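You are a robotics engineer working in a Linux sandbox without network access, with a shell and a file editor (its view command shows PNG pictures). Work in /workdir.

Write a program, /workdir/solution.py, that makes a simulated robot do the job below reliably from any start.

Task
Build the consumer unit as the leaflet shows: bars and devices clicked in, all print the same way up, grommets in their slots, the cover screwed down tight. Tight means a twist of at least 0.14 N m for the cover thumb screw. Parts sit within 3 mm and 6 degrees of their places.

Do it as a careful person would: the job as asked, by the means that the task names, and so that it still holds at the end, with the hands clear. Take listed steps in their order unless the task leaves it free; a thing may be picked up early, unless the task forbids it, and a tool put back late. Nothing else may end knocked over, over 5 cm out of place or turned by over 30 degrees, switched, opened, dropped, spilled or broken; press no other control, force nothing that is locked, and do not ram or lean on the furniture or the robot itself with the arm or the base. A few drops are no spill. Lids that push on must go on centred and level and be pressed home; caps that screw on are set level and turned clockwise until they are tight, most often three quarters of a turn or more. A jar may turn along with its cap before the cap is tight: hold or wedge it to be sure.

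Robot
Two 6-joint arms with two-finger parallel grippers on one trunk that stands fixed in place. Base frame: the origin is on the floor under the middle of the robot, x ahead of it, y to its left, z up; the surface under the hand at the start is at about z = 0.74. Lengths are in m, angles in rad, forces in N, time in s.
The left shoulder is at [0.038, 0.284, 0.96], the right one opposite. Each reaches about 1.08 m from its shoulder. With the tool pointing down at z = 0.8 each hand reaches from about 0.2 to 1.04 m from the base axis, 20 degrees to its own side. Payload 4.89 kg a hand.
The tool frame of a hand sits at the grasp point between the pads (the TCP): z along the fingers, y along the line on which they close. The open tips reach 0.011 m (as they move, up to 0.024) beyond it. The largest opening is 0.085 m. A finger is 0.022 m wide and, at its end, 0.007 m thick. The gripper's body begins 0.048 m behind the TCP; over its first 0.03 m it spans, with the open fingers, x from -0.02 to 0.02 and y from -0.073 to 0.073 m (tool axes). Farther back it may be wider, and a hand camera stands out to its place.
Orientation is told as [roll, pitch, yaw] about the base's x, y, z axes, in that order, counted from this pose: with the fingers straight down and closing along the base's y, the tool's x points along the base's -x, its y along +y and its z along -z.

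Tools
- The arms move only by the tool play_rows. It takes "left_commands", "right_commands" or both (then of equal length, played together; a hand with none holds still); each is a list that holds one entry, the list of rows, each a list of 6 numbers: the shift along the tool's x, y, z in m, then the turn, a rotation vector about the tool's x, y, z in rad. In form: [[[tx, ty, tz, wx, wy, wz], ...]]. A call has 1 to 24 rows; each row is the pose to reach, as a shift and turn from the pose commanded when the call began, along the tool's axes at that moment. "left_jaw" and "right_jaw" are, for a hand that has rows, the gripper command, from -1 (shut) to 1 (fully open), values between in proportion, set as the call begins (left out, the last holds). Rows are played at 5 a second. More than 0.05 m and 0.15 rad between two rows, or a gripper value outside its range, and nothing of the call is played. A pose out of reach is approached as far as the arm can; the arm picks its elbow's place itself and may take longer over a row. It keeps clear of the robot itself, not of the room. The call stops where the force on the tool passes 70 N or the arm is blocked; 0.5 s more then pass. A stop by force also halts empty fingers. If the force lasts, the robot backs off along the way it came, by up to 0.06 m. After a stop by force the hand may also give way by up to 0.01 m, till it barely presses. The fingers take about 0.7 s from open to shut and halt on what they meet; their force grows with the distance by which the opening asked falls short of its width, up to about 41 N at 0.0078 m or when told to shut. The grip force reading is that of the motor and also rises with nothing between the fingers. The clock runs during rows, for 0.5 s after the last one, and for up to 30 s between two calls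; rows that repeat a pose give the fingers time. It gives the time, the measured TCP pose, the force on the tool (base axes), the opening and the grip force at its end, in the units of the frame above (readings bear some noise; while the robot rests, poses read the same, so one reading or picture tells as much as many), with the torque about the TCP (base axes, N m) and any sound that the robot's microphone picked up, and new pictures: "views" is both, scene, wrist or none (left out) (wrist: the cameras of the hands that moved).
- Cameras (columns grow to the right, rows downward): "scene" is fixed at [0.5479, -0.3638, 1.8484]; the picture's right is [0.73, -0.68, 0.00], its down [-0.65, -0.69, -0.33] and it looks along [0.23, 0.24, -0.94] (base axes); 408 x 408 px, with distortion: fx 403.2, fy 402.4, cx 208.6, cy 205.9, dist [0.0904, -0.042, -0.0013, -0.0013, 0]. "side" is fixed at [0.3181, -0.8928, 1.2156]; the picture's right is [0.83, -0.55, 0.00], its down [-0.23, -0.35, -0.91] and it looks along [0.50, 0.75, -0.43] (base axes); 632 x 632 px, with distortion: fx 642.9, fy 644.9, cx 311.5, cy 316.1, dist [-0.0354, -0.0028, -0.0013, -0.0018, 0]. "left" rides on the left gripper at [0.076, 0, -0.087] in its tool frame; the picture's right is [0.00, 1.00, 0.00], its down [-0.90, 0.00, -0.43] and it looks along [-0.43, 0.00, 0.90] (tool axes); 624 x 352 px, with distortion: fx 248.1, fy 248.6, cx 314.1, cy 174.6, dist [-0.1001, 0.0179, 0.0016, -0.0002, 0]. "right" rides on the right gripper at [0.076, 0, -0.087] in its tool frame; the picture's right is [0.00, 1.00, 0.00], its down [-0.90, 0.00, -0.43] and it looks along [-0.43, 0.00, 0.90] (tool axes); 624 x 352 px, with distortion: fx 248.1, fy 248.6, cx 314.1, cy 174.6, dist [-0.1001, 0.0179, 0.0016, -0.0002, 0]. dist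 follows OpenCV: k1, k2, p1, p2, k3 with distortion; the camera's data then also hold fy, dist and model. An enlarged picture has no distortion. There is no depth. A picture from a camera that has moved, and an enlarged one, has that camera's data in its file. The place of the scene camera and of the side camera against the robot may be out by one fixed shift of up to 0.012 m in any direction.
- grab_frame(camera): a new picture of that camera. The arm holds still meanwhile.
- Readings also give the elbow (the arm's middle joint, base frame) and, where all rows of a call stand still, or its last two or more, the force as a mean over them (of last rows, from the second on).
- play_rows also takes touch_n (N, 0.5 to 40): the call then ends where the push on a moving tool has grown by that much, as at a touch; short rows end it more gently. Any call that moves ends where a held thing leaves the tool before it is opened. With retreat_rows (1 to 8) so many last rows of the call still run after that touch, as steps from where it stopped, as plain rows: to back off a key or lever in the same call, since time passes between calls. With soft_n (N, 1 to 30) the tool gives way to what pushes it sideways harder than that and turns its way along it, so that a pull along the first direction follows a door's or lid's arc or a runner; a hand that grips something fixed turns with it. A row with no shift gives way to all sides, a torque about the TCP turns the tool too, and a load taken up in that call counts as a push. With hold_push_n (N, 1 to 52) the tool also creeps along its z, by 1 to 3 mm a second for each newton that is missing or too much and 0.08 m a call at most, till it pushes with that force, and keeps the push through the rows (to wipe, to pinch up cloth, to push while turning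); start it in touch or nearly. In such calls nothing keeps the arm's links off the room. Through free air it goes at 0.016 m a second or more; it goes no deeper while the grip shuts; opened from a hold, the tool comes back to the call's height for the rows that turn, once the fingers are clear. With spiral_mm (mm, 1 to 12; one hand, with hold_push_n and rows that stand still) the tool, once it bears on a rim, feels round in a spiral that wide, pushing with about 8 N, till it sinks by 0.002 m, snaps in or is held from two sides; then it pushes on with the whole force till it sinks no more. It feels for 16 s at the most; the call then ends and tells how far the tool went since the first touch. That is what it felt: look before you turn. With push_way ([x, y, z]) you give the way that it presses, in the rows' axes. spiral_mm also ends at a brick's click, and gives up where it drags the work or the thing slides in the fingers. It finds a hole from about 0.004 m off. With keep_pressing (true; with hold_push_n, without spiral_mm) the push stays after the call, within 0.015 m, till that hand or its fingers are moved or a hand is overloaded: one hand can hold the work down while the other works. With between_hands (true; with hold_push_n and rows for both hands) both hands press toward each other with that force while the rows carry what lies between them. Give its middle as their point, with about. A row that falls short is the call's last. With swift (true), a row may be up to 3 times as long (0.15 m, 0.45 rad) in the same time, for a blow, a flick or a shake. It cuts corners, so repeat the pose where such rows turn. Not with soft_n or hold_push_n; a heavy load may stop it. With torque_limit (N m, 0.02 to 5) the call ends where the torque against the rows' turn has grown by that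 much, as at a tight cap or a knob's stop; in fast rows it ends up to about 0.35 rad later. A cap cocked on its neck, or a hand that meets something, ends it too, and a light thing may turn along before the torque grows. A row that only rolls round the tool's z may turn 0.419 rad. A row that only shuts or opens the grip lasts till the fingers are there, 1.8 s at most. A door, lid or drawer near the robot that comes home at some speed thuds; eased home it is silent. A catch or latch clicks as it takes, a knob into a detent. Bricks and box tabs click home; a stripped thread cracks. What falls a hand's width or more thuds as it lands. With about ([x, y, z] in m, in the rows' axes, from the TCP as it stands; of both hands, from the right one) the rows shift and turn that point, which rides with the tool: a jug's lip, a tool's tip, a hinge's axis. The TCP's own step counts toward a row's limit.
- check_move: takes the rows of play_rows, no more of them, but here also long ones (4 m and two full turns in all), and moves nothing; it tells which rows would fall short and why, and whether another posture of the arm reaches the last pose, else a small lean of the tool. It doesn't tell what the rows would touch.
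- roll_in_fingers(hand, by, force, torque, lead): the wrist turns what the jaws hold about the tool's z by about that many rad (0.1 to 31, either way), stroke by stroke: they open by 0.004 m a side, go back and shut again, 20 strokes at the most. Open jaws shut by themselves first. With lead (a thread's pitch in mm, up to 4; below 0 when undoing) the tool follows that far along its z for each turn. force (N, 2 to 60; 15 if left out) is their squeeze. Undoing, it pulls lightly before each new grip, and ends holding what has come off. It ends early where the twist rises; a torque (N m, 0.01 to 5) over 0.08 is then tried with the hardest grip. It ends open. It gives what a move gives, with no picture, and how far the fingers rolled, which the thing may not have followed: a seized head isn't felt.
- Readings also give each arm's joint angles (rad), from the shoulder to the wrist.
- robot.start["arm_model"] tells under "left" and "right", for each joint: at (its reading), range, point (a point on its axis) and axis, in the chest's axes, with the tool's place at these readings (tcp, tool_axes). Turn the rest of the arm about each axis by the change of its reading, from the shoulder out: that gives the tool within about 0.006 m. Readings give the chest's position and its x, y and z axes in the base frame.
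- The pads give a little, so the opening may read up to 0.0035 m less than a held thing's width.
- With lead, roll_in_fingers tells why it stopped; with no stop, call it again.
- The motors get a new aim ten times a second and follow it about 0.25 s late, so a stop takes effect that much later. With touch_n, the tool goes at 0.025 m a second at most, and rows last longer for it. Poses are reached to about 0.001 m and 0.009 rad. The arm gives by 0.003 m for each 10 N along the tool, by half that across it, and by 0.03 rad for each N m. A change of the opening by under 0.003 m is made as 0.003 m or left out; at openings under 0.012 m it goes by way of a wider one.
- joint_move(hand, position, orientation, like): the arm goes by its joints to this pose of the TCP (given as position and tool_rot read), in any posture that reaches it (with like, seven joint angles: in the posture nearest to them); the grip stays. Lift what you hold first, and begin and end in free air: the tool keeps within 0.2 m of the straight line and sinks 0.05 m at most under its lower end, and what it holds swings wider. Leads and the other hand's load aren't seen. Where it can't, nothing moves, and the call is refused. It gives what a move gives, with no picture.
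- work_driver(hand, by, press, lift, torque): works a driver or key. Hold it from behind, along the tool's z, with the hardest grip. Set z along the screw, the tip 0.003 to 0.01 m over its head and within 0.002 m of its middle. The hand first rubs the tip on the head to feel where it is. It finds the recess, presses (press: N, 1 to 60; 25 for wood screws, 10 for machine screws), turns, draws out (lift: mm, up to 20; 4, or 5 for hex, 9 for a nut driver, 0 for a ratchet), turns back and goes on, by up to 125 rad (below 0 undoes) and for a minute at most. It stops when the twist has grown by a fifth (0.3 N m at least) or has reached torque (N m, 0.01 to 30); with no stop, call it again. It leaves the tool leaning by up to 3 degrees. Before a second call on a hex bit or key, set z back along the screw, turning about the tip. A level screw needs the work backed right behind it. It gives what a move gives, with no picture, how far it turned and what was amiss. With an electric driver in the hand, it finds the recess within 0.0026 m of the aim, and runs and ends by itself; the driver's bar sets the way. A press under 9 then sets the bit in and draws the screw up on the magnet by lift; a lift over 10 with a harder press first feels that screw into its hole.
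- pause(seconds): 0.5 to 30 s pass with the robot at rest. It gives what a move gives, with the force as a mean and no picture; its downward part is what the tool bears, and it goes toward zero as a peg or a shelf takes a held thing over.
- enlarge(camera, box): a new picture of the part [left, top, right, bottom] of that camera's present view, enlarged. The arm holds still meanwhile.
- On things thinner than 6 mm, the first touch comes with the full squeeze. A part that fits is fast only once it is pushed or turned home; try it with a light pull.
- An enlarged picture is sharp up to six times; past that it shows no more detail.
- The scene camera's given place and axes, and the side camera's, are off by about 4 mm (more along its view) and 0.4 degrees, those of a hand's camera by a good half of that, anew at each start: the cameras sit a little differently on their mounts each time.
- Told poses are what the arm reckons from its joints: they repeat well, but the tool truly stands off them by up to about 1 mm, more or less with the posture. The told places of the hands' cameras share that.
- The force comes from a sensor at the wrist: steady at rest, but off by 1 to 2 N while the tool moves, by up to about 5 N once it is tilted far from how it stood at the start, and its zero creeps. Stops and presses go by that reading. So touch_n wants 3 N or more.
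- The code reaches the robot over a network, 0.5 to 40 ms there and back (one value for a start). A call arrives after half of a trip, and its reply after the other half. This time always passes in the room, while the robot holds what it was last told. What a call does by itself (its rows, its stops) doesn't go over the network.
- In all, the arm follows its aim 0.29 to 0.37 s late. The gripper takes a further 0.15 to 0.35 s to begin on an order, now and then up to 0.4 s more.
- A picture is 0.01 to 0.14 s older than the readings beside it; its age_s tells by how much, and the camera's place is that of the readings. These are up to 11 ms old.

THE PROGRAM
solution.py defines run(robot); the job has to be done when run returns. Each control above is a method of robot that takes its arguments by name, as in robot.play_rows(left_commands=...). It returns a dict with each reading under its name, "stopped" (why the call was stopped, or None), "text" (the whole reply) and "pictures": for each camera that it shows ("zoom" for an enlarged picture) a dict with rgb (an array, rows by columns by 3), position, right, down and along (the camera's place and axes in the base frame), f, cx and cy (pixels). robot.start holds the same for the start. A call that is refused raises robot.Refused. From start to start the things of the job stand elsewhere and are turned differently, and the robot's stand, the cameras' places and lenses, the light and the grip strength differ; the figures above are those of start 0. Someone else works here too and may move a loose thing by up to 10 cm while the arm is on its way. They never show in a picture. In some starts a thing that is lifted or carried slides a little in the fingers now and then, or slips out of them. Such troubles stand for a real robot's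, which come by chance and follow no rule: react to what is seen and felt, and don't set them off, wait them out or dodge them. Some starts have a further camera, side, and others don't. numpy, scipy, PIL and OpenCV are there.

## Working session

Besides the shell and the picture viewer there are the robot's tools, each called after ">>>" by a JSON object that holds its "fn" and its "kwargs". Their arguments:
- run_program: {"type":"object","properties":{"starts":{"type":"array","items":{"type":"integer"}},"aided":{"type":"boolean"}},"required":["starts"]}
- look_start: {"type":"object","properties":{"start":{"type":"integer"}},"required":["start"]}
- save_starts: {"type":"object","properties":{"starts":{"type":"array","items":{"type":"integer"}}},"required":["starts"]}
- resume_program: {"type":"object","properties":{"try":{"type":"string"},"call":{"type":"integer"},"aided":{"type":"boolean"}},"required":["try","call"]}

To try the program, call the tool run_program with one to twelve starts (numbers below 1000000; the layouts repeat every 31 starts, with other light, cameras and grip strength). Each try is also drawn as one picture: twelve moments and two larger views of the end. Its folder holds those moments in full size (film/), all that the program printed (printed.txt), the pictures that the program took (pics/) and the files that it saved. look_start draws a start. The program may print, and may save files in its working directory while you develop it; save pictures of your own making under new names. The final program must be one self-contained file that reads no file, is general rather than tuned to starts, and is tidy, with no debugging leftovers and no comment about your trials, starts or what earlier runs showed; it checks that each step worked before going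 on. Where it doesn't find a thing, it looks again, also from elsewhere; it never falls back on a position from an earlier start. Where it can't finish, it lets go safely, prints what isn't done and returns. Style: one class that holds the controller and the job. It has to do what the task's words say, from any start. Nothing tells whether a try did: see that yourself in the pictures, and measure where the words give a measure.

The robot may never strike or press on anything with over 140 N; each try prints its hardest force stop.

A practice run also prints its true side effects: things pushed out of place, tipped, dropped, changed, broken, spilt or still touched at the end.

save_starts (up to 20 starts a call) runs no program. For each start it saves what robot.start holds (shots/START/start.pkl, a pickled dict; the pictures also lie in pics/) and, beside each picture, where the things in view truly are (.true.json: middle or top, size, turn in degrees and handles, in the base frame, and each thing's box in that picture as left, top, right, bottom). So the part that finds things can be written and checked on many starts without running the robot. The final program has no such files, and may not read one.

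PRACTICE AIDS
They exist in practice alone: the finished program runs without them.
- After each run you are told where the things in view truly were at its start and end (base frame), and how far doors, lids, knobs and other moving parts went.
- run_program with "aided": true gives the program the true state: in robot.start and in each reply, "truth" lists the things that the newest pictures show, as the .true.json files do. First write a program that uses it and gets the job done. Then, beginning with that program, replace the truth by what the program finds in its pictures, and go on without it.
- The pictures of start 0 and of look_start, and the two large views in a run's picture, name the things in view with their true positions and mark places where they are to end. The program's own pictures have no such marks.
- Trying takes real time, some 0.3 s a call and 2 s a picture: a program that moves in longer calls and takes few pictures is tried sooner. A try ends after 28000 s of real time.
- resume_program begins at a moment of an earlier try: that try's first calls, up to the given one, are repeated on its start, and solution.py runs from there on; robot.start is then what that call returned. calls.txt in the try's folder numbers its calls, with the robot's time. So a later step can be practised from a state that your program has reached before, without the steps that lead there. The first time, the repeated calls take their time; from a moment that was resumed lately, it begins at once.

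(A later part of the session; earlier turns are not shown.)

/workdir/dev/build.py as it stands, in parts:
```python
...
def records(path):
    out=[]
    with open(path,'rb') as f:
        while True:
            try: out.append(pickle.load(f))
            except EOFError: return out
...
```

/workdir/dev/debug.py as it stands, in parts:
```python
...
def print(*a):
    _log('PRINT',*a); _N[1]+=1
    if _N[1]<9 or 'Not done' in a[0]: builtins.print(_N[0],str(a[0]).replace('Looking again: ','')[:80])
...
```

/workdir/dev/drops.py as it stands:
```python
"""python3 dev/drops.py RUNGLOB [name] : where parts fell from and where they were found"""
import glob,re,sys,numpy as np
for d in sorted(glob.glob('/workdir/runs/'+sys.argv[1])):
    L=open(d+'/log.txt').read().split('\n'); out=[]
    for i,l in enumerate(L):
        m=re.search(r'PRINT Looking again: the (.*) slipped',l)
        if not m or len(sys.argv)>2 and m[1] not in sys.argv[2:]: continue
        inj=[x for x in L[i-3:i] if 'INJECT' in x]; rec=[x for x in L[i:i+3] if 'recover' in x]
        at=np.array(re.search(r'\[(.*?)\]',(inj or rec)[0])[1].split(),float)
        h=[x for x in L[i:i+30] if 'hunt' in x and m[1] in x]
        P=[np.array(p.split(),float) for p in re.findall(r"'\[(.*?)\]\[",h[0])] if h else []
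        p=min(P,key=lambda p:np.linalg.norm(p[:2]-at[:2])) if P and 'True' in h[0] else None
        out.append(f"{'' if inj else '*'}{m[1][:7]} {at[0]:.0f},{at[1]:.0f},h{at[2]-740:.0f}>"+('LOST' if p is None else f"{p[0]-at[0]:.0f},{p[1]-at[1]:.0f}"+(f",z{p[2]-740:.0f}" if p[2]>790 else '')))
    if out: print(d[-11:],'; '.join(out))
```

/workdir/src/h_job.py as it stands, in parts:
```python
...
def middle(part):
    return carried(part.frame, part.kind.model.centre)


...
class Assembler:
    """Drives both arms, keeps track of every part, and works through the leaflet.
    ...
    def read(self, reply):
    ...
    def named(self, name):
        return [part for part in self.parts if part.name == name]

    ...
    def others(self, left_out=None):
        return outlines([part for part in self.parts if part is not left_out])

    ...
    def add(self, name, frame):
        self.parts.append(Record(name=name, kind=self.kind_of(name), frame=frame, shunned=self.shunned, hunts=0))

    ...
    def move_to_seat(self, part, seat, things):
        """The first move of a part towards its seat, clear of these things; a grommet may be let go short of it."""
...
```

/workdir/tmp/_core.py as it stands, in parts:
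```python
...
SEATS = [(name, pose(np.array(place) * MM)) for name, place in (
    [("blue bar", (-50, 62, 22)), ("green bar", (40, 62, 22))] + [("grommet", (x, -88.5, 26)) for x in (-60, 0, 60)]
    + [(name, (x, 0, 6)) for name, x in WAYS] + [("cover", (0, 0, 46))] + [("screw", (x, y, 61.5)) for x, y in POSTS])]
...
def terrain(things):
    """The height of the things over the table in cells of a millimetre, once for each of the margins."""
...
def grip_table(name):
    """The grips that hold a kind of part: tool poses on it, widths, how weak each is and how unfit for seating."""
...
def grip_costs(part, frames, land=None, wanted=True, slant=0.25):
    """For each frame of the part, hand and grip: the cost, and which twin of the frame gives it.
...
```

```bash
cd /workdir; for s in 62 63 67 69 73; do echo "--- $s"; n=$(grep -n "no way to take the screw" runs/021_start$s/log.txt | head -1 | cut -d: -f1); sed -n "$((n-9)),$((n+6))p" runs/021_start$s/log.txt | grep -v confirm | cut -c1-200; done
```

```text
--- 62
 806   1496   search screw 0.04 0.76 [805.1 137.9 752.2][9.4 -178.4 3.3] 11 s
 806   1496  hunt #214..218 screw last [829.8 191.5 766.6] True 26 s ['[703.4 95.1 749.9][-52.9 78.3 52.9]', '[805.1 137.9 752.2][9.4 -178.4 3.3]']
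 806   1496 survey #200 68 s; missing [] case ['[828.6 -7.6 740.0][0.0 0.0 -89.6]']
 806   1496 ==  16 screw real 1492
 806   1496  draw_out screw at [703.1 94.4 749.9]
 810   1513  feel calls 2 off [0.1 0.0 19.9] F [-0.4, 0.1, 0.3]
 811   1517  push 3  [8.4 48.4 -11.9] F [-0.3, 0.0, 0.1] w 0.0
 812   1519   to [711.8 143.6 749.9]
 812   1519 PRINT Looking again: there was no way to take the screw.
 843   1562  hunt #232..232 screw last [711.8 143.6 749.9] True 1 s ['[804.8 137.9 752.2][3.7 -178.6 3.2]', '[702.7 98.0 749.9][-50.7 79.2 50.7]']
 843   1562 survey #218 43 s; missing [] case ['[828.5 -7.7 740.0][0.0 0.0 -89.6]']
 843   1562 ==  16 screw real 1552
 843   1562  draw_out screw at [804.8 137.9 753.0]
 848   1582  feel calls 2 off [-0.6 -0.1 20.6] F [0.1, 0.6, 0.1]
--- 63
 804   1605  case #217 0.84 456 [-0.0 0.1 0.4][-0.0 -0.2 -0.0]
 807   1628   ! roll_in_fingers  the twist at the wrist rose to the torque asked for
 807   1628  roll 18.8 True z [85.1 85.1] w 0.0293 stopped: the twist at the wrist rose to the torque asked for
 809   1629  case #218 0.77 320 [0.2 -0.2 -0.1][0.0 -0.1 -0.1]
 810   1630 ==  17 screw real 1647
 810   1630  draw_out screw at [817.6 413.9 754.0]
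 814   1644  feel calls 2 off [0.5 0.5 19.5] F [-0.1, 1.0, 1.2]
 815   1648  push 3  [-8.6 -49.7 -11.4] F [0.1, 1.0, 0.2] w 0.0
 816   1650   to [808.9 364.7 754.0]
 816   1650 PRINT Looking again: there was no way to take the screw.
 847   1692  hunt #233..233 screw last [808.9 364.7 754.0] True 0 s ['[815.2 421.8 753.2][103.2 147.5 0.0]']
 847   1692 survey #219 40 s; missing [] case ['[823.6 24.1 740.0][0.0 -0.0 -90.0]']
 847   1692 ==  17 screw real 1714
 847   1692  draw_out screw at [815.2 421.8 754.0]
 852   1715  feel calls 2 off [0.4 -0.0 19.5] F [0.8, 1.1, 0.9]
--- 67
 893   1675  hunt #237..241 screw last [731.2 130.3 836.1] False 49 s ['[781.3 176.5 753.2][-38.0 175.9 -0.0]']
 901   1702   search screw 0.04 0.81 [756.0 119.5 809.2][-100.1 148.0 1.7] 8 s
 901   1702  hunt #241..245 screw last [748.9 142.3 840.7] True 25 s ['[781.3 176.5 753.2][-38.0 175.9 -0.0]', '[756.0 119.5 809.2][-100.1 148.0 1.7]']
 901   1702 survey #223 124 s; missing [] case ['[806.1 25.0 740.0][-0.0 -0.0 -84.2]']
 901   1702 ==  16 screw real 1716
 901   1702  draw_out screw at [756.0 119.5 810.0]
 905   1723  feel calls 2 off [0.4 0.3 20.3] F [-0.4, 0.9, 1.5]
 906   1728  push 3  [-25.6 43.2 -11.4] F [0.2, -0.1, -0.2] w 0.0
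 907   1729   to [731.0 162.8 810.0]
 907   1729 PRINT Looking again: there was no way to take the screw.
 947   1791   search screw 0.04 0.85 [743.7 137.5 807.1][12.7 99.2 -76.9] 11 s
 947   1791  hunt #259..263 screw last [731.2 130.3 836.1] True 26 s ['[781.2 176.6 753.2][-37.7 176.0 -0.0]', '[743.7 137.5 807.1][12.7 99.2 -76.9]']
 947   1791  hunt #263..263 screw last [731.0 162.8 810.0] True 1 s ['[781.2 176.6 753.2][-37.4 176.1 -0.0]', '[743.8 137.6 807.1][13.2 99.3 -77.4]']
 947   1791 survey #245 63 s; missing [] case ['[806.2 24.9 740.0][-0.0 -0.0 -84.3]']
 947   1791 ==  16 screw real 1814
--- 69
 881   1757 recover screw w 0.0273 at [902.6 -133.2 837.1]
 914   1807  hunt #244..244 screw last [902.6 -133.2 837.1] True 0 s ['[962.2 -131.3 753.2][-158.0 86.2 0.0]']
 914   1807 survey #230 42 s; missing [] case ['[834.9 -23.5 740.0][0.0 -0.0 -87.6]']
 914   1807 ==  17 screw real 1801
 914   1807  draw_out screw at [962.2 -131.3 754.0]
 919   1828  feel calls 2 off [-0.1 -0.3 20.2] F [-0.6, 1.1, 1.2]
 920   1832  push 3  [-24.5 -42.8 -10.6] F [0.2, 1.7, -0.5] w 0.0
 921   1834   to [937.2 -174.6 754.0]
 921   1834 PRINT Looking again: there was no way to take the screw.
 953   1878  hunt #258..258 screw last [937.2 -174.6 754.0] True 0 s ['[966.3 -126.6 753.2][5.6 -179.9 -0.0]']
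 953   1878 survey #244 39 s; missing [] case ['[834.6 -23.4 740.0][0.0 -0.0 -87.6]']
 953   1878 ==  17 screw real 1858
 953   1878  draw_out screw at [966.3 -126.6 754.0]
 958   1896  feel calls 2 off [0.2 -0.3 20.1] F [-0.9, 1.0, 1.5]
--- 73
 933   1881  case #257 0.78 477 [-0.0 0.1 0.6][0.0 0.0 -0.0]
 936   1904   ! roll_in_fingers  the twist at the wrist rose to the torque asked for
 936   1904  roll 18.8 True z [86.1 85.9] w 0.0293 stopped: the twist at the wrist rose to the torque asked for
 938   1906  case #258 0.7 296 [0.3 0.3 0.3][0.1 -0.1 -0.0]
 939   1907 ==  17 screw real 1891
 939   1907  draw_out screw at [755.6 300.7 754.0]
 943   1925  feel calls 2 off [0.2 -0.1 19.8] F [1.5, -1.2, 1.6]
 944   1929  push 3  [-24.6 -42.8 -9.1] F [1.6, -0.5, 0.1] w 0.0
 945   1931   to [730.6 257.4 754.0]
 945   1931 PRINT Looking again: there was no way to take the screw.
 976   1975  hunt #273..273 screw last [730.6 257.4 754.0] True 0 s ['[755.9 304.3 753.2][-99.4 -150.0 -0.0]']
 976   1975 survey #259 39 s; missing [] case ['[825.1 35.2 740.0][0.0 -0.0 -94.0]']
 976   1975 ==  17 screw real 1956
 976   1975  draw_out screw at [755.9 304.3 754.0]
 981   2003  feel calls 2 off [0.1 0.5 19.7] F [1.2, -1.0, 1.5]
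```

```bash
cd /workdir && cat src/b_parts.py; cat dev/t_plan.py | head -40
```

```text
# ---------------------------------------------------------------- the parts (mm)

HALF_TURN = pose(rotation=turn("z", 180))
UPRIGHT = [np.eye(3)]
WAYS = [("isolator", -90), ("RCD", -54), ("red breaker", -27), ("yellow breaker", -9), ("blue breaker", 9),
        ("blue breaker", 27), ("green breaker", 45), ("green breaker", 63), ("blank", 81), ("blank", 99)]
POSTS = [(-112, -64), (112, 64)]


def case_shape():
    teeth = [(-135, -72.3), (-47.7, -12.3), (12.3, 47.7), (72.3, 135)]
    body = [box((-135, 135), (-90, 90), (0, 4), "neutral"), box((-135, 135), (87, 90), (0, 54), "white"),
            box((-135, 135), (-90, -87), (0, 30), "white"), box((-116, 116), (-17.3, 17.3), (10.4, 11.4), "pale")]
    body += [box((s * 132, s * 135), (-90, 90), (0, 54), "white") for s in (-1, 1)]
    body += [box(span, (-90, -87), (30, 54), "white") for span in teeth]
    body += [box((x - 31.4, x + 31.4), (51.7, 72.3), (4, 28), "dark") for x in (-50, 40)]
    body += [drum(x, y, [(4, 8), (54, 8)], "brass", 12) for x, y in POSTS]
    details = [drum(x, y, [(54, 3.7), (54.2, 3.7)], "dark", 12) for x, y in POSTS]
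    details += [box((x - 7.5, x + 7.5), (-3, 3), (11.4, 11.6), "dark") for x in range(-100, 101, 25)]
    details += [box((-110, 110), (s * 20, s * 40), (4, 6), "dark") for s in (-1, 1)]
    return shape(body + details + [box((-108, 108), (-47, -41.5), (4, 4.3), "brass")], 5)


def cover_shape():
    body = [box((-135, 135), (s * 23.2, s * 90), (8, 10.5), "white") for s in (-1, 1)]
    body += [box((s * 109.2, s * 135), (-23.2, 23.2), (8, 10.5), "white") for s in (-1, 1)]
    body += [box((-112.5, 112.5), (s * 23.2, s * 26.6), (10.5, 23), "white") for s in (-1, 1)]
    body += [box((s * 109.2, s * 112.5), (-23.2, 23.2), (10.5, 23), "white") for s in (-1, 1)]
    body += [box((s * 122, s * 130), (t * 77, t * 85), (0, 8), "white") for s in (-1, 1) for t in (-1, 1)]
    details = [drum(x, y, [(10.5, 3.3), (10.7, 3.3)], "dark", 12) for x, y in POSTS]
    details += [solid([(x, y, z) for x, y in ((-107.3, 43), (-73, 43), (-90.2, 73)) for z in (10.5, 10.7)], "yellow")]
    details += [box(span, (-37, -32), (10.5, 10.7), tone) for span, tone in (
        ((-108, -72), "dark"), ((-36, -18), "red"), ((0, 36), "blue"), ((36, 72), "green"))]
    return shape(body + details, 5)


def device_shape(half, tone, toggle):
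    body = [tapered(0, 0, [(6.6, half - 1.6, 40), (9.3, half, 40), (46, half, 40)], tone),
            tapered(0, 0, [(46, half, 22.5), (64.6, half, 22.5), (66, half - 0.9, 21.1)], tone)]
    body += [tapered(0, y, [(0, half - 2.7, 9.8), (1.2, half - 1.5, 11), (6.6, half - 1.5, 11)], "white")
             for y in (-29, 29)]
    if not toggle:
        return shape(body)
    profile = [(-11.5, 66), (-4.5, 66), (-16.2, 73.7), (-11.1, 73.7)]
    body.append(solid([(s * (half - 3), y, z) for s in (-1, 1) for y, z in profile], toggle))
    terminals = [drum(x, y, [(46, 3.8), (46.2, 3.8)], "pale", 10)
                 for x in np.arange(8.75 - half, half, 18) for y in (-31, 31)]
    return shape(body + terminals + [box((1.3 - half, half - 1.3), (6.5, 17.6), (66, 66.2), "pale"),
                                     box((3 - half, half - 3), (-16, 1), (66, 66.2), "dark")])


def pinch(axis, width, middle, angles, depths, shifts=((0, 0, 0),), rolls=(0, 180)):
    """Grips that close along one axis of a part: (finger tips' place, tool axes, width).

    The fingers come from above at angle 0 and turn about the closing axis; their tips pass the middle by a depth.
    """
    level = {"x": turn("z", 90), "y": np.eye(3), "z": turn("x", 90)}[axis] @ POINT_DOWN
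    turned = [turn(axis, angle) @ level @ turn("z", roll) for angle in angles for roll in rolls]
    return [((np.add(middle, shift) + depth * axes[:, 2]) * MM, axes, width * MM)
            for axes in turned for depth in depths for shift in shifts]


def kind(model, pinches=(), rests=UPRIGHT, odd_rests=(), count=1, twins=1, handed=False, top=None, snaps=False):
    """What is known of one sort of part.

    It rests on the table in one of its rests or, after a fall, in an odd one. Its twins are the turns about
    its z that leave it as it was; a handed part only looks much the same after half a turn. Its top is
    where a finger may press it home.
    """
    def on_table(rest):
        return pose((0, 0, TABLE - min((s.points @ rest[2]).min() for s in model.solids)), rest)

    return Record(model=model, pinches=pinches, count=count, handed=handed, top=top, snaps=snaps,
                  rests=[on_table(rest) for rest in rests], odd_rests=[on_table(rest) for rest in odd_rests],
                  twins=np.array([pose(rotation=turn("z", 360 * k / twins)) for k in range(twins)]))


def device_kind(ways, tone, toggle, count=1):
    half, around = 9 * ways - 0.25, range(0, 360, 15)
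    shifts = [(x, 0, 0) for x in (-9, -6, -4.5, -3, 0, 3, 4.5, 6, 9)]
    grips = pinch("y", 45, (0, 0, 57), range(-45, 46, 15), (-1, 0.5, 2, 5, 7.5, 9), shifts)
    grips += pinch("y", 45, (0, 0, 61), (-105, -90, -75, -60, 60, 75, 90, 105), (0, 3, 6), shifts[1::3])
    grips += pinch("x", 2 * half, (0, 0, 38), around, (-14, -6, 2))
    grips += pinch("z", 46, (0, 0, 23), around, (1, 5), [(0, -37, 0), (0, 37, 0)])
    return kind(device_shape(half, tone, toggle), grips, UPRIGHT + [turn("y", 90), turn("y", -90)],
                [turn("x", 90), turn("x", -90)], count, 1 if toggle else 2, bool(toggle),
                (0, 11 if toggle else 0, 66), True)


def bar_kind(tone):
    model = shape([tapered(0, 0, [(0, 27, 6), (1, 28, 7), (21, 28, 7)], tone),
                   box((-25, 25), (-3.4, 3.4), (21, 24.6), "brass")], spacing=2)
    shifts = [(0, y, z) for y in (-3, 0, 3) for z in (0, 3)]
    grips = pinch("x", 56, (0, 0, 13), range(0, 360, 15), (-1, 1, 3, 5), shifts, rolls=[0])
    grips += pinch("y", 14, (0, 0, 13), range(0, 360, 15), (-2, 1, 4), rolls=[0])
    grips += pinch("z", 24.6, (0, 0, 12.3), range(0, 180, 15), (-2, 1, 4))
    return kind(model, grips, UPRIGHT + [turn("x", 90)], [turn("x", 180), turn("y", 90)], twins=2,
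                top=(0, 0, 24.6), snaps=True)


def grommet_kind():
    model = shape([box((-16, 16), (s * 2.1, s * 6.1), (0, 28), "dark") for s in (-1, 1)]
                  + [box((-11.7, 11.7), (-2.1, 2.1), (4, 28), "dark")], spacing=2)
    shifts = [(0, y, z) for y in (-3, 0, 3) for z in (0, 6)]
    grips = pinch("y", 12.4, (0, 0, 16), range(0, 360, 15), (-3, 1, 5), rolls=[0])
    grips += pinch("x", 32, (0, 0, 16), range(0, 360, 15), (-6, -3, 0, 4), shifts, rolls=[0])
    return kind(model, grips, UPRIGHT + [turn("x", 90)], [turn("x", 180), turn("y", 90)], count=3, twins=2,
                top=(0, 0, 28))


def screw_kind():
    model = shape([drum(0, 0, [(0, 9.9), (12, 9.9), (13.2, 8.7)], "knurled"),
                   drum(0, 0, [(-14.8, 2.2), (0, 2.2)], "pale", 8)], spacing=1.5)
    grips = pinch("y", 20, (0, 0, 6), range(0, 181, 15), (-1.5, 0, 2, 3.5))
    grips += pinch("y", 20, (0, 0, 6), (90,), (3.5, 6), [(0, 0, z) for z in (-11, -7, 7, 11)])
    grips += pinch("z", 28, (0, 0, -0.8), (0,), (5, 7), [(x, 0, 0) for x in (-6, 0, 6)])
    return kind(model, grips, [turn("y", 90)], [turn("y", 180)], count=2, twins=24, top=(0, 0, 13.2))


def stand_shape():
    marks = [drum(s * x, 0, [(18, 3.6), (18.2, 3.6)], tone, 12)
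             for s in (-1, 1) for x, tone in ((25, "dark"), (44, "pale"))]
    return shape([box((-51, 51), (-14, 14), (0, 18), "light")] + marks, 2)


def wall_grips():
    tilts, depth = range(-45, 46, 15), (4,)
    return (pinch("y", 3, (0, 0, 44), tilts, depth, [(x, y, 0) for x in (-90, -30, 30, 90) for y in (-88.5, 88.5)])
            + pinch("x", 3, (0, 0, 44), tilts, depth, [(x, y, 0) for x in (-133.5, 133.5) for y in (-34, 0, 34)]))


KINDS = {
    "leaflet": kind(shape([box((-210, 210), (0, 3), (z, z + 75.5), "pale") for z in np.arange(4) * 75.5], spacing=12),
                    rests=[turn("x", -24.3)]),
    "case": kind(case_shape(), wall_grips(), handed=True),
    "cover": kind(cover_shape(), pinch("y", 53.3, (0, 0, 18), range(-45, 46, 15), (-1, 1.5, 4, 6),
                                       [(x, 0, 0) for x in (-15, 0, 15)]), handed=True, top=(0, -25, 23)),
    "isolator": device_kind(2, "dark", "red"),
    "RCD": device_kind(2, "white", "dark"),
    "red breaker": device_kind(1, "red", "dark"),
    "yellow breaker": device_kind(1, "yellow", "dark"),
    "blue breaker": device_kind(1, "blue", "dark", 2),
    "green breaker": device_kind(1, "green", "dark", 2),
    "blank": device_kind(1, "grey", None, 2),
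    "blue bar": bar_kind("blue"),
    "green bar": bar_kind("green"),
    "stand": kind(stand_shape(), twins=2),
    "grommet": grommet_kind(),
    "screw": screw_kind(),
}

SEATS = [(name, pose(np.array(place) * MM)) for name, place in (
    [("blue bar", (-50, 62, 22)), ("green bar", (40, 62, 22))] + [("grommet", (x, -88.5, 26)) for x in (-60, 0, 60)]
    + [(name, (x, 0, 6)) for name, x in WAYS] + [("cover", (0, 0, 46))] + [("screw", (x, y, 61.5)) for x, y in POSTS])]


@lru_cache(maxsize=None)
def unit_kind(seated):
    """The case as one thing with the parts that sit in it, given as indices into SEATS."""
    members = [("case", np.eye(4))] + [SEATS[index] for index in sorted(seated)]
    return kind(shape([solid(carried(seat, s.points) / MM, s.tone, s.smooth)
                       for name, seat in members for s in KINDS[name].model.solids], 5), handed=True)
import sys,time; sys.path.insert(0,'/workdir/dev')
from scene import *
exec(open('/workdir/src/h_job.py').read())
def tilt(T): return int(round(np.degrees(np.arccos(np.clip(-T[2,2],-1,1)))*np.sign(T[2,0]+1e-9)))
STAT=[]
class Fake(Assembler):
    def __init__(s,P,bench):
        s.parts,s.lost,s.seated,s.bench,s.held=[],[],frozenset(),bench,None; s.txt=''; s.shunned=[]; s.bare=cv2.erode(bench,np.ones((21,21)))>0; s.snapped=s.rechecked=False
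        for p in P: s.add(p.name,p.frame)
        s.tools=dict(PARK); s.widths=dict.fromkeys(HANDS,OPEN); s.rows=0; s.tr=0
    def follow(s,hand,path,opening=None,**k):
        s.tools[hand]=path[-1]; s.path=getattr(s,'path',[])+path; s.rows+=len(path)
        if opening is not None: s.widths[hand]=opening
    def carry_out(s,m,index=None):
        end=m.goal@m.twin; s.txt+=f" {m.hand[0]}{m.width*1000:.0f}[{tilt(m.start@m.grip)}>{tilt(end@m.grip)}]{m.cost:.0f}"+('s' if m.final and m.short else '')+('' if m.part.name==SEATS[s.index][0] else '!'+m.part.name)
        t=time.time(); s.travel(m.hand,shifted(m.start@m.grip,LIFT*UP),m.width); s.held=m; s.tools[m.hand]=m.start@m.grip; s.path=[]; near=LEAD_INS.get(m.part.name,.012); tg=shifted(end@m.grip,max(near+.02,.07-(end[2,3]-TABLE))*UP*m.final); s.carry(tg); s.held=None
        P=np.array(s.path); low=spread(P@inverse(m.grip),m.part.kind.model.edges[:,:3])[...,2].min(axis=1)-TABLE; J,ok=arm_joints(m.hand,P); CL=clearance(m.hand,J,m.width,terrain(s.others(m.part)))
        STAT.append((m.part.name,m.final,len(P),np.median(low),low.max(),P[-1,2,3]-tg[2,3],(~ok).sum(),(CL[6:]<3).sum(),P[:,0,3].min()-min(P[0,0,3],P[-1,0,3]),max(gap(a,b)[1] for a,b in zip(P,P[1:])))); s.tools[m.hand]=shifted(end@m.grip,LIFT*UP); s.tr+=time.time()-t
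        m.part.frame=end
        if m.final: s.mark_seated(m.part,index)
    def grasp(s,m): s.m=m; s.tools[m.hand]=m.start@m.grip; s.txt+=f' drag {m.hand[0]}{tilt(m.start@m.grip)} {np.round(m.grip[:2,3]*1000)}'; s.p0=m.start[:3,3]; return True
    def release(s,h): s.txt+=f' by {np.round((s.case.frame[:2,3]-s.p0[:2])*1000)}'; s.tools[h]=shifted(s.tools[h],LIFT*UP)
    def look(s,h): return None
    def measure_case(s,*a): pass
for n in map(int,sys.argv[1:]):
    a=Fake(*load_scene(n)); T0=time.time()
    for i,(name,seat) in enumerate(SEATS):
        if i<15 and os.environ.get('LATE'): a.mark_seated(a.found(name)[0],i); continue
        a.index=i; a.txt+='|'+name.replace(' breaker','')[:5]
        try:
            for step in [a.draw_case_near]*(name=='cover')+[a.advance]:
                for k in range(6):
                    if step(i): break
                else: a.txt+=' LOOP'
        except RuntimeError as e: a.txt+=' ERR '+str(e)
    if not os.environ.get('QUIET'): print(n,round(time.time()-T0),'route',round(a.tr),a.txt,flush=True)
if os.environ.get('QUIET'):
    for key in sorted({(s[0].split()[-1],s[1]) for s in STAT}):
        A=np.array([s[2:] for s in STAT if (s[0].split()[-1],s[1])==key],float)
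        print(key,len(A),'rows',int(A[:,0].mean()),int(A[:,0].max()),'low med/max',(A[:,1:3].mean(0)*1000).round(),int(A[:,2].max()*1000),'extra end',int(A[:,3].mean()*1000),int(A[:,3].max()*1000),'unreached',A[:,4].sum(),'close',A[:,5].sum(),'xback',int(A[:,6].min()*1000),round(A[:,7].max(),2))
```

```bash
cd /workdir && cat src/c_arm.py; python3 dev/drops.py '021*' | tail -60
```

```text
# ---------------------------------------------------------------- arm and gripper

UPPER_ARM, FOREARM, ARM_OFFSET, WRIST_LINK, TOOL_LENGTH = 0.425, 0.392, 0.134, 0.100, 0.242
JOINT_LOW = np.array([-2.9, -1.6, 0.22, 0.7, 0.4, -2.93])
JOINT_HIGH = np.array([2.9, 1.9, 2.6, 4.6, 2.74, 2.93])
OPEN, PLAY = 0.085, 0.009
CAMERA = pose((0.076, 0, -0.087), turn("y", -25.45) @ turn("z", 90))


def arm_base(hand):
    return np.array([0.06, SIDE[hand] * 0.42, 0.96])


def arm_chain(hand, joints):
    """For a stack of joint angles: the tool's poses, and four places along the forearm and the wrist."""
    side = SIDE[hand]
    heading, shoulder, elbow, wrist, lean, roll = joints.T
    swing = Rotation.from_euler("z", -side * heading[:, None]).as_matrix()
    pitch = shoulder + elbow - wrist
    upper, fore, link = (np.stack([np.sin(angle), 0 * angle, np.cos(angle)], axis=1)
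                         for angle in (shoulder, shoulder + elbow, pitch + np.pi / 2))
    steps = [UPPER_ARM * upper + 0.7 * FOREARM * fore, 0.3 * FOREARM * fore,
             np.zeros_like(fore) - [0, side * ARM_OFFSET, 0], WRIST_LINK * link]
    places = np.stack(steps, axis=1).cumsum(axis=1) @ swing.transpose(0, 2, 1) + arm_base(hand)
    angles = np.stack([pitch, side * (lean - np.pi / 2), side * roll], axis=1)
    tools = np.tile(np.eye(4), (len(joints), 1, 1))
    tools[:, :3, :3] = swing @ Rotation.from_euler("YXZ", angles).as_matrix() @ POINT_DOWN
    tools[:, :3, 3] = places[:, 3] + TOOL_LENGTH * tools[:, :3, 2]
    return tools, places


def arm_joints(hand, tools):
    """Joint angles (elbow up) for one tool pose or a stack of them, and which are within reach."""
    side, axes = SIDE[hand], tools[..., :3, :3] @ POINT_DOWN
    wrist = tools[..., :3, 3] - TOOL_LENGTH * tools[..., :3, 2] - arm_base(hand)
    radius = np.maximum(np.hypot(wrist[..., 0], wrist[..., 1]), ARM_OFFSET + 1e-6)
    heading = np.arctan2(wrist[..., 1], wrist[..., 0]) + side * np.arcsin(ARM_OFFSET / radius)
    cos, sin = np.cos(heading)[..., None], np.sin(heading)[..., None]
    outward, sideways = cos * axes[..., 0, :] + sin * axes[..., 1, :], cos * axes[..., 1, :] - sin * axes[..., 0, :]
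    pitch = np.arctan2(outward[..., 2], axes[..., 2, 2])
    far = np.sqrt(radius ** 2 - ARM_OFFSET ** 2) - WRIST_LINK * np.cos(pitch)
    high = wrist[..., 2] + WRIST_LINK * np.sin(pitch)
    stretch = (far ** 2 + high ** 2 - UPPER_ARM ** 2 - FOREARM ** 2) / (2 * UPPER_ARM * FOREARM)
    elbow = np.arccos(np.clip(stretch, -1, 1))
    shoulder = np.arctan2(far, high) - np.arctan2(FOREARM * np.sin(elbow), UPPER_ARM + FOREARM * np.cos(elbow))
    joints = np.stack([-side * heading, shoulder, elbow, shoulder + elbow - pitch,
                       np.pi / 2 - side * np.arcsin(np.clip(sideways[..., 2], -1, 1)),
                       side * np.arctan2(sideways[..., 0], sideways[..., 1])], axis=-1)
    return joints, ((joints > JOINT_LOW) & (joints < JOINT_HIGH)).all(axis=-1)


def tip_reach(width):
    """How far the finger tips stand beyond the tool's origin at this opening."""
    return np.sqrt(0.0575 ** 2 - (0.037 - (OPEN - width) / 2) ** 2) - 0.033


def finger_solids(opening, grow=0.0):
    """Pad, knuckle and links of both fingers at an opening in mm."""
    tip, inner, solids = tip_reach(opening * MM) / MM, opening / 2, []
    for side in (-1, 1):
        for levels in (((tip + grow, 11, inner, inner + 7), (tip - 38, 11, inner, inner + 14)),
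                       ((tip - 30, 14, inner + 7, inner + 14), (tip - 39, 19.5, inner + 1, inner + 20),
                        (tip - 48, 19.5, inner, inner + 32), (-78, 19.5, 7, 69), (-95, 19.5, 7, 69))):
            solids.append(solid([(i * (half + grow), side * y, z) for z, half, near, far in levels
                                 for i in (-1, 1) for y in (near - grow / 2, far + grow)], "dark"))
    return solids


@lru_cache(maxsize=None)
def hand_outline(opening):
    """What the gripper hides from its camera, at an opening in mm."""
    return bulk(finger_solids(opening, grow=1.5) + [box((-22, 22), (-45, 45), (-100, -56), "dark")])


@lru_cache(maxsize=None)
def hand_skin(width, grow=0.0):
    """Points on the finger pads and on the rest of the hand, as it opens and shuts on a width in mm."""
    closed, opened = finger_solids(width, grow), finger_solids(min(width + PLAY / MM, OPEN / MM), grow)
    camera = solid(carried(CAMERA, np.array(list(product((-14, 14), (-14, 14), (-26, 0)))) * MM) / MM, "dark")
    rest = opened[1::2] + [camera, box((-20, 20), (-26, 26), (-100, -48), "dark"),
                           box((-54, 75), (-14, 14), (-125, -85), "dark"),
                           drum(0, 0, [(-200, 42), (-96, 38)], "dark", 12)]
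    pads = [s.points for s in closed[::2]] + [edge_samples([s], 4 * MM)[:, :3] for s in closed[::2] + opened[::2]]
    return np.vstack(pads), np.vstack([s.points for s in rest] + [edge_samples(rest, 14 * MM)[:, :3],
                                                                   face_samples(rest, 18 * MM).points])
021_start62 *blue ba 722,-414,h34>26,36; green b 681,-428,h29>-1,27; grommet 725,102,h82>14,-40; screw 709,49,h43>-6,46; cover 784,240,h116>-2,-11; screw 832,202,h27>-27,-64; screw 829,74,h108>LOST
021_start63 green b 656,-166,h30>-12,3; green b 721,-158,h68>2,-1; isolato 709,-203,h78>-8,49; blue br 850,21,h133>0,0; cover 786,162,h108>14,26; screw 788,433,h24>29,-19; screw 867,-50,h100>37,-29,z69
021_start64 blue ba 776,340,h46>-12,8; green b 732,-133,h59>27,28; grommet 786,314,h73>-5,22; grommet 771,472,h29>6,-18; grommet 782,344,h34>34,-5; screw 725,380,h23>-0,-9; cover 839,137,h106>-6,34; screw 844,239,h25>-43,-44; screw 758,332,h39>-26,-2; screw 860,22,h99>23,-28,z68
021_start67 isolato 805,-196,h108>-29,56; green b 782,-110,h92>-8,14; blank 781,-235,h67>28,71; blank 714,-302,h24>24,19; cover 842,368,h56>-2,-10; screw 731,130,h98>LOST; screw 778,164,h88>LOST
021_start68 red bre 773,119,h108>-23,-139; red bre 856,223,h132>-26,-32; green b 897,78,h133>0,-1; screw 758,190,h41>1,-0; screw 763,-326,h25>-28,25; cover 831,124,h108>-1,-17,z58; screw 792,302,h43>-39,-18; screw 791,145,h104>-102,72
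021_start69 green b 724,-104,h57>1,76; red bre 817,-25,h113>9,12; blank 843,-314,h66>-3,22; screw 709,-185,h23>-18,-74; cover 860,319,h56>-2,-2; screw 766,85,h97>0,0,z63; screw 896,-155,h89>66,24
021_start71 yellow  841,-43,h132>4,18; green b 828,-153,h107>-0,16; cover 861,342,h48>-17,-3
021_start73 green b 670,98,h49>-49,-14; green b 661,140,h44>-10,26; green b 786,-154,h79>9,3; cover 771,107,h115>-21,-9; screw 819,236,h24>72,21; screw 768,312,h25>-12,-11; screw 868,-63,h98>113,2
```

```bash
cd /workdir && cat > dev/t_state.py <<'E'
"""offline: Assembler restored from a run's state; state(run, call)"""
import sys,time; sys.path.insert(0,'/workdir/dev')
from show import *
exec(open('/workdir/src/h_job.py').read())
def tilt(T): return int(round(np.degrees(np.arccos(np.clip(-T[2,2],-1,1)))*np.sign(T[2,0]+1e-9)))
def state(run,call):
    st=[s for s in records(f'/workdir/runs/{run}/states.pkl') if s['call']==call][-1]
    a=Assembler.__new__(Assembler); a.parts,a.lost,a.shunned,a.held=[],[],[],None; a.seated=frozenset(st['seated'])
    for n,F in st['parts']: a.add(n,F)
    a.bench=pickle.load(open(f'/workdir/runs/{run}/bench.pkl','rb'))[0]; a.bare=cv2.erode(a.bench,np.ones((21,21)))>0
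    a.tools,a.widths=st['tools'],st['widths']; return a
def say(m): return m and f"{m.hand} w{m.width*1000:.0f} [{tilt(m.start@m.grip)}>{tilt(m.goal@m.twin@m.grip)}] cost {m.cost:.1f} final {m.final} to {np.round(m.goal[:3,3]*1000)}"
E
cat > tmp/x3.py <<'E'
import sys; sys.path.insert(0,'/workdir/dev')
from t_state import *
G=grip_table('screw')
print([(round(np.degrees(np.arctan2(np.hypot(*t[:2,2]),-t[2,2]))),round(w*1000),round(k,1)) for t,w,k in zip(G.tools,G.widths,G.weakness)][::2])
for run,call,i in (('021_start63',810,17),('021_start62',806,16),('021_start69',914,17),('021_start73',939,17),('021_start67',901,16)):
    a=state(run,call)
    for p in a.named('screw'):
        land=terrain(a.others(p)); (st,),_=grip_costs(p,[p.frame],land); (s2,),_=grip_costs(p,[p.frame])
        print(run,np.round(middle(p)*1000),round(p.frame[2,2],2),'grips',np.isfinite(st).sum(),np.isfinite(s2).sum(),say(a.move_to_seat(p,SEATS[i][1],a.others(p))))
E
python3 tmp/x3.py
```

```text
[(0, 20, np.float64(8.9)), (0, 20, np.float64(4.0)), (0, 20, np.float64(8.9)), (0, 20, np.float64(4.0)), (15, 20, np.float64(6.1)), (15, 20, np.float64(3.1)), (15, 20, np.float64(6.1)), (15, 20, np.float64(3.1)), (30, 20, np.float64(7.3)), (30, 20, np.float64(2.8)), (30, 20, np.float64(7.3)), (30, 20, np.float64(2.8)), (45, 20, np.float64(6.1)), (45, 20, np.float64(3.5)), (45, 20, np.float64(6.1)), (45, 20, np.float64(3.5)), (60, 20, np.float64(8.9)), (60, 20, np.float64(2.6)), (60, 20, np.float64(8.9)), (60, 20, np.float64(2.6)), (75, 20, np.float64(9.0)), (75, 20, np.float64(2.6)), (75, 20, np.float64(9.0)), (75, 20, np.float64(2.6)), (90, 20, np.float64(9.0)), (90, 20, np.float64(1.8)), (90, 20, np.float64(9.0)), (90, 20, np.float64(2.2)), (105, 20, np.float64(9.0)), (105, 20, np.float64(2.6)), (105, 20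, np.float64(9.0)), (105, 20, np.float64(2.6)), (120, 20, np.float64(9.0)), (120, 20, np.float64(2.6)), (120, 20, np.float64(9.0)), (120, 20, np.float64(2.6)), (135, 20, np.float64(9.0)), (135, 20, np.float64(4.0)), (135, 20, np.float64(9.0)), (135, 20, np.float64(4.0)), (150, 20, np.float64(7.3)), (150, 20, np.float64(3.1)), (150, 20, np.float64(7.3)), (150, 20, np.float64(3.1)), (165, 20, np.float64(7.3)), (165, 20, np.float64(3.1)), (165, 20, np.float64(7.3)), (165, 20, np.float64(3.1)), (180, 20, np.float64(9.0)), (180, 20, np.float64(4.0)), (180, 20, np.float64(9.0)), (180, 20, np.float64(4.0)), (90, 20, np.float64(6.1)), (90, 20, np.float64(2.8)), (90, 20, np.float64(4.0)), (90, 20, np.float64(1.8)), (90, 20, np.float64(6.1)), (90, 20, np.float64(2.8)), (90, 20, np.float64(4.0)), (90, 20, np.float64(1.8)), (90, 28, np.float64(9.0)), (90, 28, np.float64(9.0)), (90, 28, np.float64(9.0)), (90, 28, np.float64(9.0)), (90, 28, np.float64(9.0)), (90, 28, np.float64(9.0))]
021_start63 [818. 414. 754.] -1.0 grips 18 20 None
021_start62 [703.  94. 750.] 0.0 grips 0 137 None
021_start62 [805. 138. 753.] -1.0 grips 0 32 None
021_start69 [ 962. -131.  754.] -1.0 grips 0 12 None
021_start73 [756. 301. 754.] -1.0 grips 22 24 None
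021_start67 [781. 176. 754.] -1.0 grips 10 32 None
021_start67 [756. 120. 810.] -1.0 grips 12 88 None
```

```bash
cd /workdir && python3 dev/drops.py '01[2-9]*' | cut -c1-260; echo; grep -n -E "grommet|misfit" runs/021_start64/log.txt | sed -n '1,200p' | grep -E "misfit|move|PRINT|press" | cut -c1-170 | sed -n '3,24p'; echo; grep -n -A14 "15 cover real" runs/021_start64/log.txt | grep -E "misfit|push|feel|press|move" | cut -c1-170| tail; grep -E "PRINT" runs/021_start64/log.txt | cut -c13- | sort | uniq -c; grep " roll " runs/021_start64/log.txt | cut -c1-120 | head -8
```

```text
89: 287    544 move grommet left w 12 tilt 0 > 0 cost 2.0 final from [712.6 469.7 740.0] tip [0.0 0.0 11.0]
94: 298    563 PRINT Looking again: the grommet slipped in the fingers.
100: 331    608 move grommet left w 12 tilt 0 > 0 cost 2.0 final from [730.1 560.7 740.0] tip [0.0 0.0 11.0]
105: 343    636 PRINT Looking again: the grommet slipped in the fingers.
111: 376    678 move grommet left w 12 tilt 0 > 0 cost 2.0 final from [777.1 453.3 740.0] tip [0.0 0.0 11.0]
122: 400    724  misfit [-0.3 -0.1 0.5][-1.8 -0.5 -1.2] snapped False
124: 400    724 move grommet left w 12 tilt 0 > 0 cost 2.1 final from [703.2 101.0 740.0] tip [0.0 0.0 11.0]
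135: 424    768  misfit [-0.3 0.3 -0.1][-0.0 -0.3 -0.2] snapped False
137: 424    768 move grommet left w 12 tilt 60 > -30 cost 5.2 final from [780.8 336.3 756.0] tip [2.5 0.0 11.7]
142: 435    790 PRINT Looking again: the grommet slipped in the fingers.
145: 438    794 PRINT Setting it down failed: the grommet slipped in the fingers.
150: 472    845 move grommet left w 12 tilt 60 > -30 cost 5.8 final from [816.2 338.9 756.0] tip [2.5 0.0 11.7]
179: 525    928  misfit [1.7 0.2 1.8][-0.5 -0.4 -0.2] snapped False
200: 568   1014  misfit [0.3 -1.5 1.6][-1.9 -1.0 -0.1] snapped True
222: 611   1100  misfit [-0.3 0.0 1.2][-0.2 -0.4 -0.1] snapped True
237: 635   1146  misfit [-0.1 0.1 0.7][0.3 -0.4 -0.0] snapped True
251: 657   1186  misfit [0.1 0.1 0.2][0.1 -0.1 0.1] snapped True
266: 681   1234  misfit [0.1 0.1 0.7][0.2 -0.3 -0.0] snapped True
281: 705   1279  misfit [0.3 0.2 1.4][0.2 -0.8 0.1] snapped True
296: 728   1317  misfit [0.2 0.1 1.4][0.1 -0.7 0.1] snapped True
310: 750   1354  misfit [-0.2 0.1 1.5][0.4 0.1 0.1] snapped True
325: 774   1400  misfit [0.1 -0.1 -0.9][0.1 0.2 0.2] snapped True

353- 844   1521 move case right w 3 tilt 45 > 45 cost 0  from [889.5 117.2 740.0] tip [133.5 -31.2 41.2]
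360- 857   1550 move cover left w 53 tilt 0 > 0 cost 6.3 final from [918.8 464.0 740.0] tip [0.0 0.0 12.0]
372- 910   1643 move cover left w 53 tilt 17 > 0 cost 6.3 final from [832.7 170.8 780.0] tip [0.0 0.0 12.0]
380- 928   1688  feel calls 2 off [-0.0 0.5 6.8] F [1.3, 0.8, -1.4]
383- 933   1698  feel calls 2 off [-0.3 0.5 6.5] F [1.5, 0.9, -1.6]
414-1017   1840 move cover left w 53 tilt 0 > 0 cost 6.1 final from [812.0 542.5 740.0] tip [0.0 0.0 12.0]
422-1037   1890  feel calls 2 off [0.5 0.4 5.7] F [1.8, -0.1, 0.2]
423-1038   1891  push 8  [0.4 0.0 -0.5] F [1.0, 0.0, 6.7] w 0.0536
425-1042   1896  misfit [-0.2 0.1 2.1][-1.1 0.2 0.1] snapped False
427-1042   1896 move screw left w 20 tilt -45 > 45 cost 17.1 final from [665.4 190.2 749.9] tip [1.1 0.0 7.1]
      1 PRINT Looking again: the blue bar is not where it was.
      1 PRINT Looking again: the blue bar slipped in the fingers.
      1 PRINT Looking again: the cover does not go into its seat.
      1 PRINT Looking again: the cover slipped in the fingers.
      1 PRINT Looking again: the green bar slipped in the fingers.
      3 PRINT Looking again: the grommet slipped in the fingers.
     20 PRINT Looking again: the screw does not get tight.
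      4 PRINT Looking again: the screw slipped in the fingers.
      4 PRINT Looking again: there was no way to take the screw.
      1 PRINT Not done: the screw and all that follows it.
      1 PRINT Setting it down failed: the grommet slipped in the fingers.
1208   2282  roll 18.8 False z [88.9 87.3] w 0.0293 strokes: 7
1213   2362  roll 18.8 True z [88.2 87.7] w 0.0296 stopped: the twist at the wrist rose to the torque asked for
1420   2775  roll 18.8 True z [90.1 89.9] w 0.0293 stopped: the twist at the wrist rose to the torque asked for
1425   2794  roll 18.8 True z [89.4 89.5] w 0.0296 stopped: the twist at the wrist rose to the torque asked for
1430   2812  roll 18.8 True z [89.5 89.7] w 0.0293 stopped: the twist at the wrist rose to the torque asked for
1435   2830  roll 18.8 True z [89.3 89.5] w 0.0296 stopped: the twist at the wrist rose to the torque asked for
1440   2847  roll 18.8 True z [89.5 89.7] w 0.0296 stopped: the twist at the wrist rose to the torque asked for
1445   2865  roll 18.8 True z [89.7 89.9] w 0.0296 stopped: the twist at the wrist rose to the torque asked forTraceback (most recent call last):
  File "/workdir/dev/drops.py", line 9, in <module>
    at=np.array(re.search(r'\[(.*?)\]',(inj or rec)[0])[1].split(),float)
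                                       ~~~~~~~~~~~~^^^
IndexError: list index out of range
```

```bash
cd /workdir && sed -n '/INJECT cover/,$p' runs/021_start71/log.txt | grep -v -E "^ *[0-9]+ +[0-9]+ (==|survey)" | cut -c1-170 | head -22; echo;  sed -n '/INJECT cover/,$p' runs/021_start68/log.txt | cut -c1-170 | head -40
```

```text
 668   1249 INJECT cover 3 37 [861.0 341.9 787.8]
 669   1251 PRINT Looking again: the cover slipped in the fingers.
 669   1251 recover cover w 0.0621 at [836.0 330.2 787.0]
 702   1296  confirm #166 cover 0.26 
 702   1296  confirm #166 screw 0.16 
 702   1296  hunt #180..180 cover last [836.0 330.2 787.0] True 0 s ['[844.0 338.9 740.0][-0.0 0.0 69.0]']
 711   1317   search screw 0.04 0.31 [839.8 235.3 763.8][-47.0 -56.9 28.3] 9 s
 711   1317   search screw 0.08 0.47 [573.4 234.2 746.3][-61.3 3.7 -33.6] 7 s
 711   1317   search screw 0.14 0.46 [566.8 236.7 744.8][114.5 90.5 43.7] 9 s
 711   1317  hunt #180..184 screw last [766.5 302.6 749.9] False 39 s ['[652.7 -212.7 749.9][-92.8 50.3 92.8]']
 711   1317 move cover left w 53 tilt 0 > 0 cost 6.3 final from [844.0 338.9 740.0] tip [0.0 0.0 12.0]
 713   1338  confirm #184 cover 0.64 
 716   1342  confirm #185 cover 0.5 
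 719   1347  feel calls 2 off [0.1 -0.1 6.2] F [0.0, -0.2, 1.8]
 719   1347 PRINT Looking again: the fingers met something on their way to the cover.
 760   1407   search screw 0.04 0.49 [844.3 233.7 741.1][-42.8 -108.1 -35.9] 6 s
 760   1407   search screw 0.08 0.42 [571.7 346.6 744.9][-62.5 -24.1 -96.2] 6 s
 760   1407   search screw 0.14 0.42 [568.9 347.9 742.0][-59.1 -6.6 -107.1] 6 s
 760   1407  hunt #200..204 screw last [766.5 302.6 749.9] True 31 s ['[652.7 -212.9 749.9][-92.4 50.7 92.4]', '[844.3 233.7 741.1][-42.8 -108.1 -35.9]']
 760   1407 move cover left w 53 tilt 0 > 0 cost 6.3 final from [845.0 339.6 740.0] tip [0.0 0.0 12.0]
 762   1423  confirm #204 cover 0.55 [-0.7 1.4 0.0][-0.0 0.0 -0.0]
 765   1428  confirm #205 cover 0.49 

 879   1629 INJECT cover 15 19 [831.0 124.1 847.5]
 880   1631 PRINT Looking again: the cover slipped in the fingers.
 880   1631 recover cover w 0.062 at [825.2 54.1 858.1]
 912   1676  confirm #229 case 0.45 
 912   1676  confirm #229 cover 0.15 
 912   1676  confirm #229 stand 0.53 
 922   1719   search cover 0.04 0.84 [829.9 106.8 797.7][-6.3 -5.8 -95.1] 19 s
 922   1719  hunt #243..247 cover last [825.2 54.1 858.1] True 44 s ['[829.9 106.8 797.7][-6.3 -5.8 -95.1]']
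 922   1719 survey #229 108 s; missing ['case'] case []
 922   1719 ==  15 cover real 1708
 922   1719 PRINT Looking again: the case is not found.
 953   1768 survey #247 47 s; missing [] case ['[825.0 54.3 740.0][0.0 -0.0 -95.3]']
 953   1768 ==  15 cover real 1761
 953   1768 move cover left w 53 tilt 7 > 15 cost 5.4 final from [829.9 106.9 797.7] tip [0.3 0.0 19.0]
 956   1786  confirm #261 cover 0.81 
 959   1791  confirm #262 cover 0.77 
 962   1796  grasp True w 0.0536 F [-0.9, 0.9, 2.4]
 965   1800  held #263 0.82 0.7 [-0.0 -0.2 -0.7][-0.0 -0.2 0.1]
 965   1800  case #263 0.7 632 [0.4 -0.1 -0.2][-0.0 -0.0 -0.0]
 968   1803  held #264 0.84 0.72 [0.2 0.2 0.5][0.0 0.1 -0.0]
 968   1803  case #264 0.64 524 [0.1 0.1 0.0][-0.0 0.0 0.0]
 971   1811  feel calls 2 off [0.6 -0.8 3.3] F [-1.2, 0.8, 3.0]
 972   1812  push 8  [0.1 -0.1 -0.2] F [-1.1, 0.7, 7.5] w 0.0536
 976   1817  case #265 0.73 424 [-0.2 -0.1 0.1][0.0 0.0 0.0]
 976   1817  misfit [0.4 0.7 0.6][-0.0 0.2 -0.1] snapped False
 976   1817 ==  16 screw real 1804
 976   1817 move screw left w 20 tilt -45 > 45 cost 17.1 final from [688.6 263.5 749.9] tip [1.1 0.0 7.1]
 978   1823  confirm #266 screw 0.79 
 981   1828  confirm #267 screw 0.67 
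 984   1832  grasp True w 0.0196 F [-2.7, 1.0, 2.6]
 986   1836 INJECT screw 7 35 [792.0 302.5 782.7]
 987   1838 PRINT Looking again: the screw slipped in the fingers.
 987   1838 recover screw w 0.0284 at [818.4 308.0 768.2]
1020   1884  confirm #268 screw -0.35 
1020   1884  hunt #282..282 screw last [818.4 308.0 768.2] True 1 s ['[735.5 -300.3 749.9][119.0 16.3 -119.0]', '[753.4 284.5 749.9][49.5 79.8 -49.5]']
1020   1884 survey #268 41 s; missing [] case ['[825.4 54.2 740.0][0.0 0.0 -95.3]']
1020   1884 ==  16 screw real 1864
1020   1884 move screw right w 20 tilt -45 > 45 cost 17.2 final from [735.5 -300.3 749.9] tip [1.1 0.0 7.1]
1022   1894  confirm #282 screw 0.81 
1025   1899  confirm #283 screw 0.77 
```

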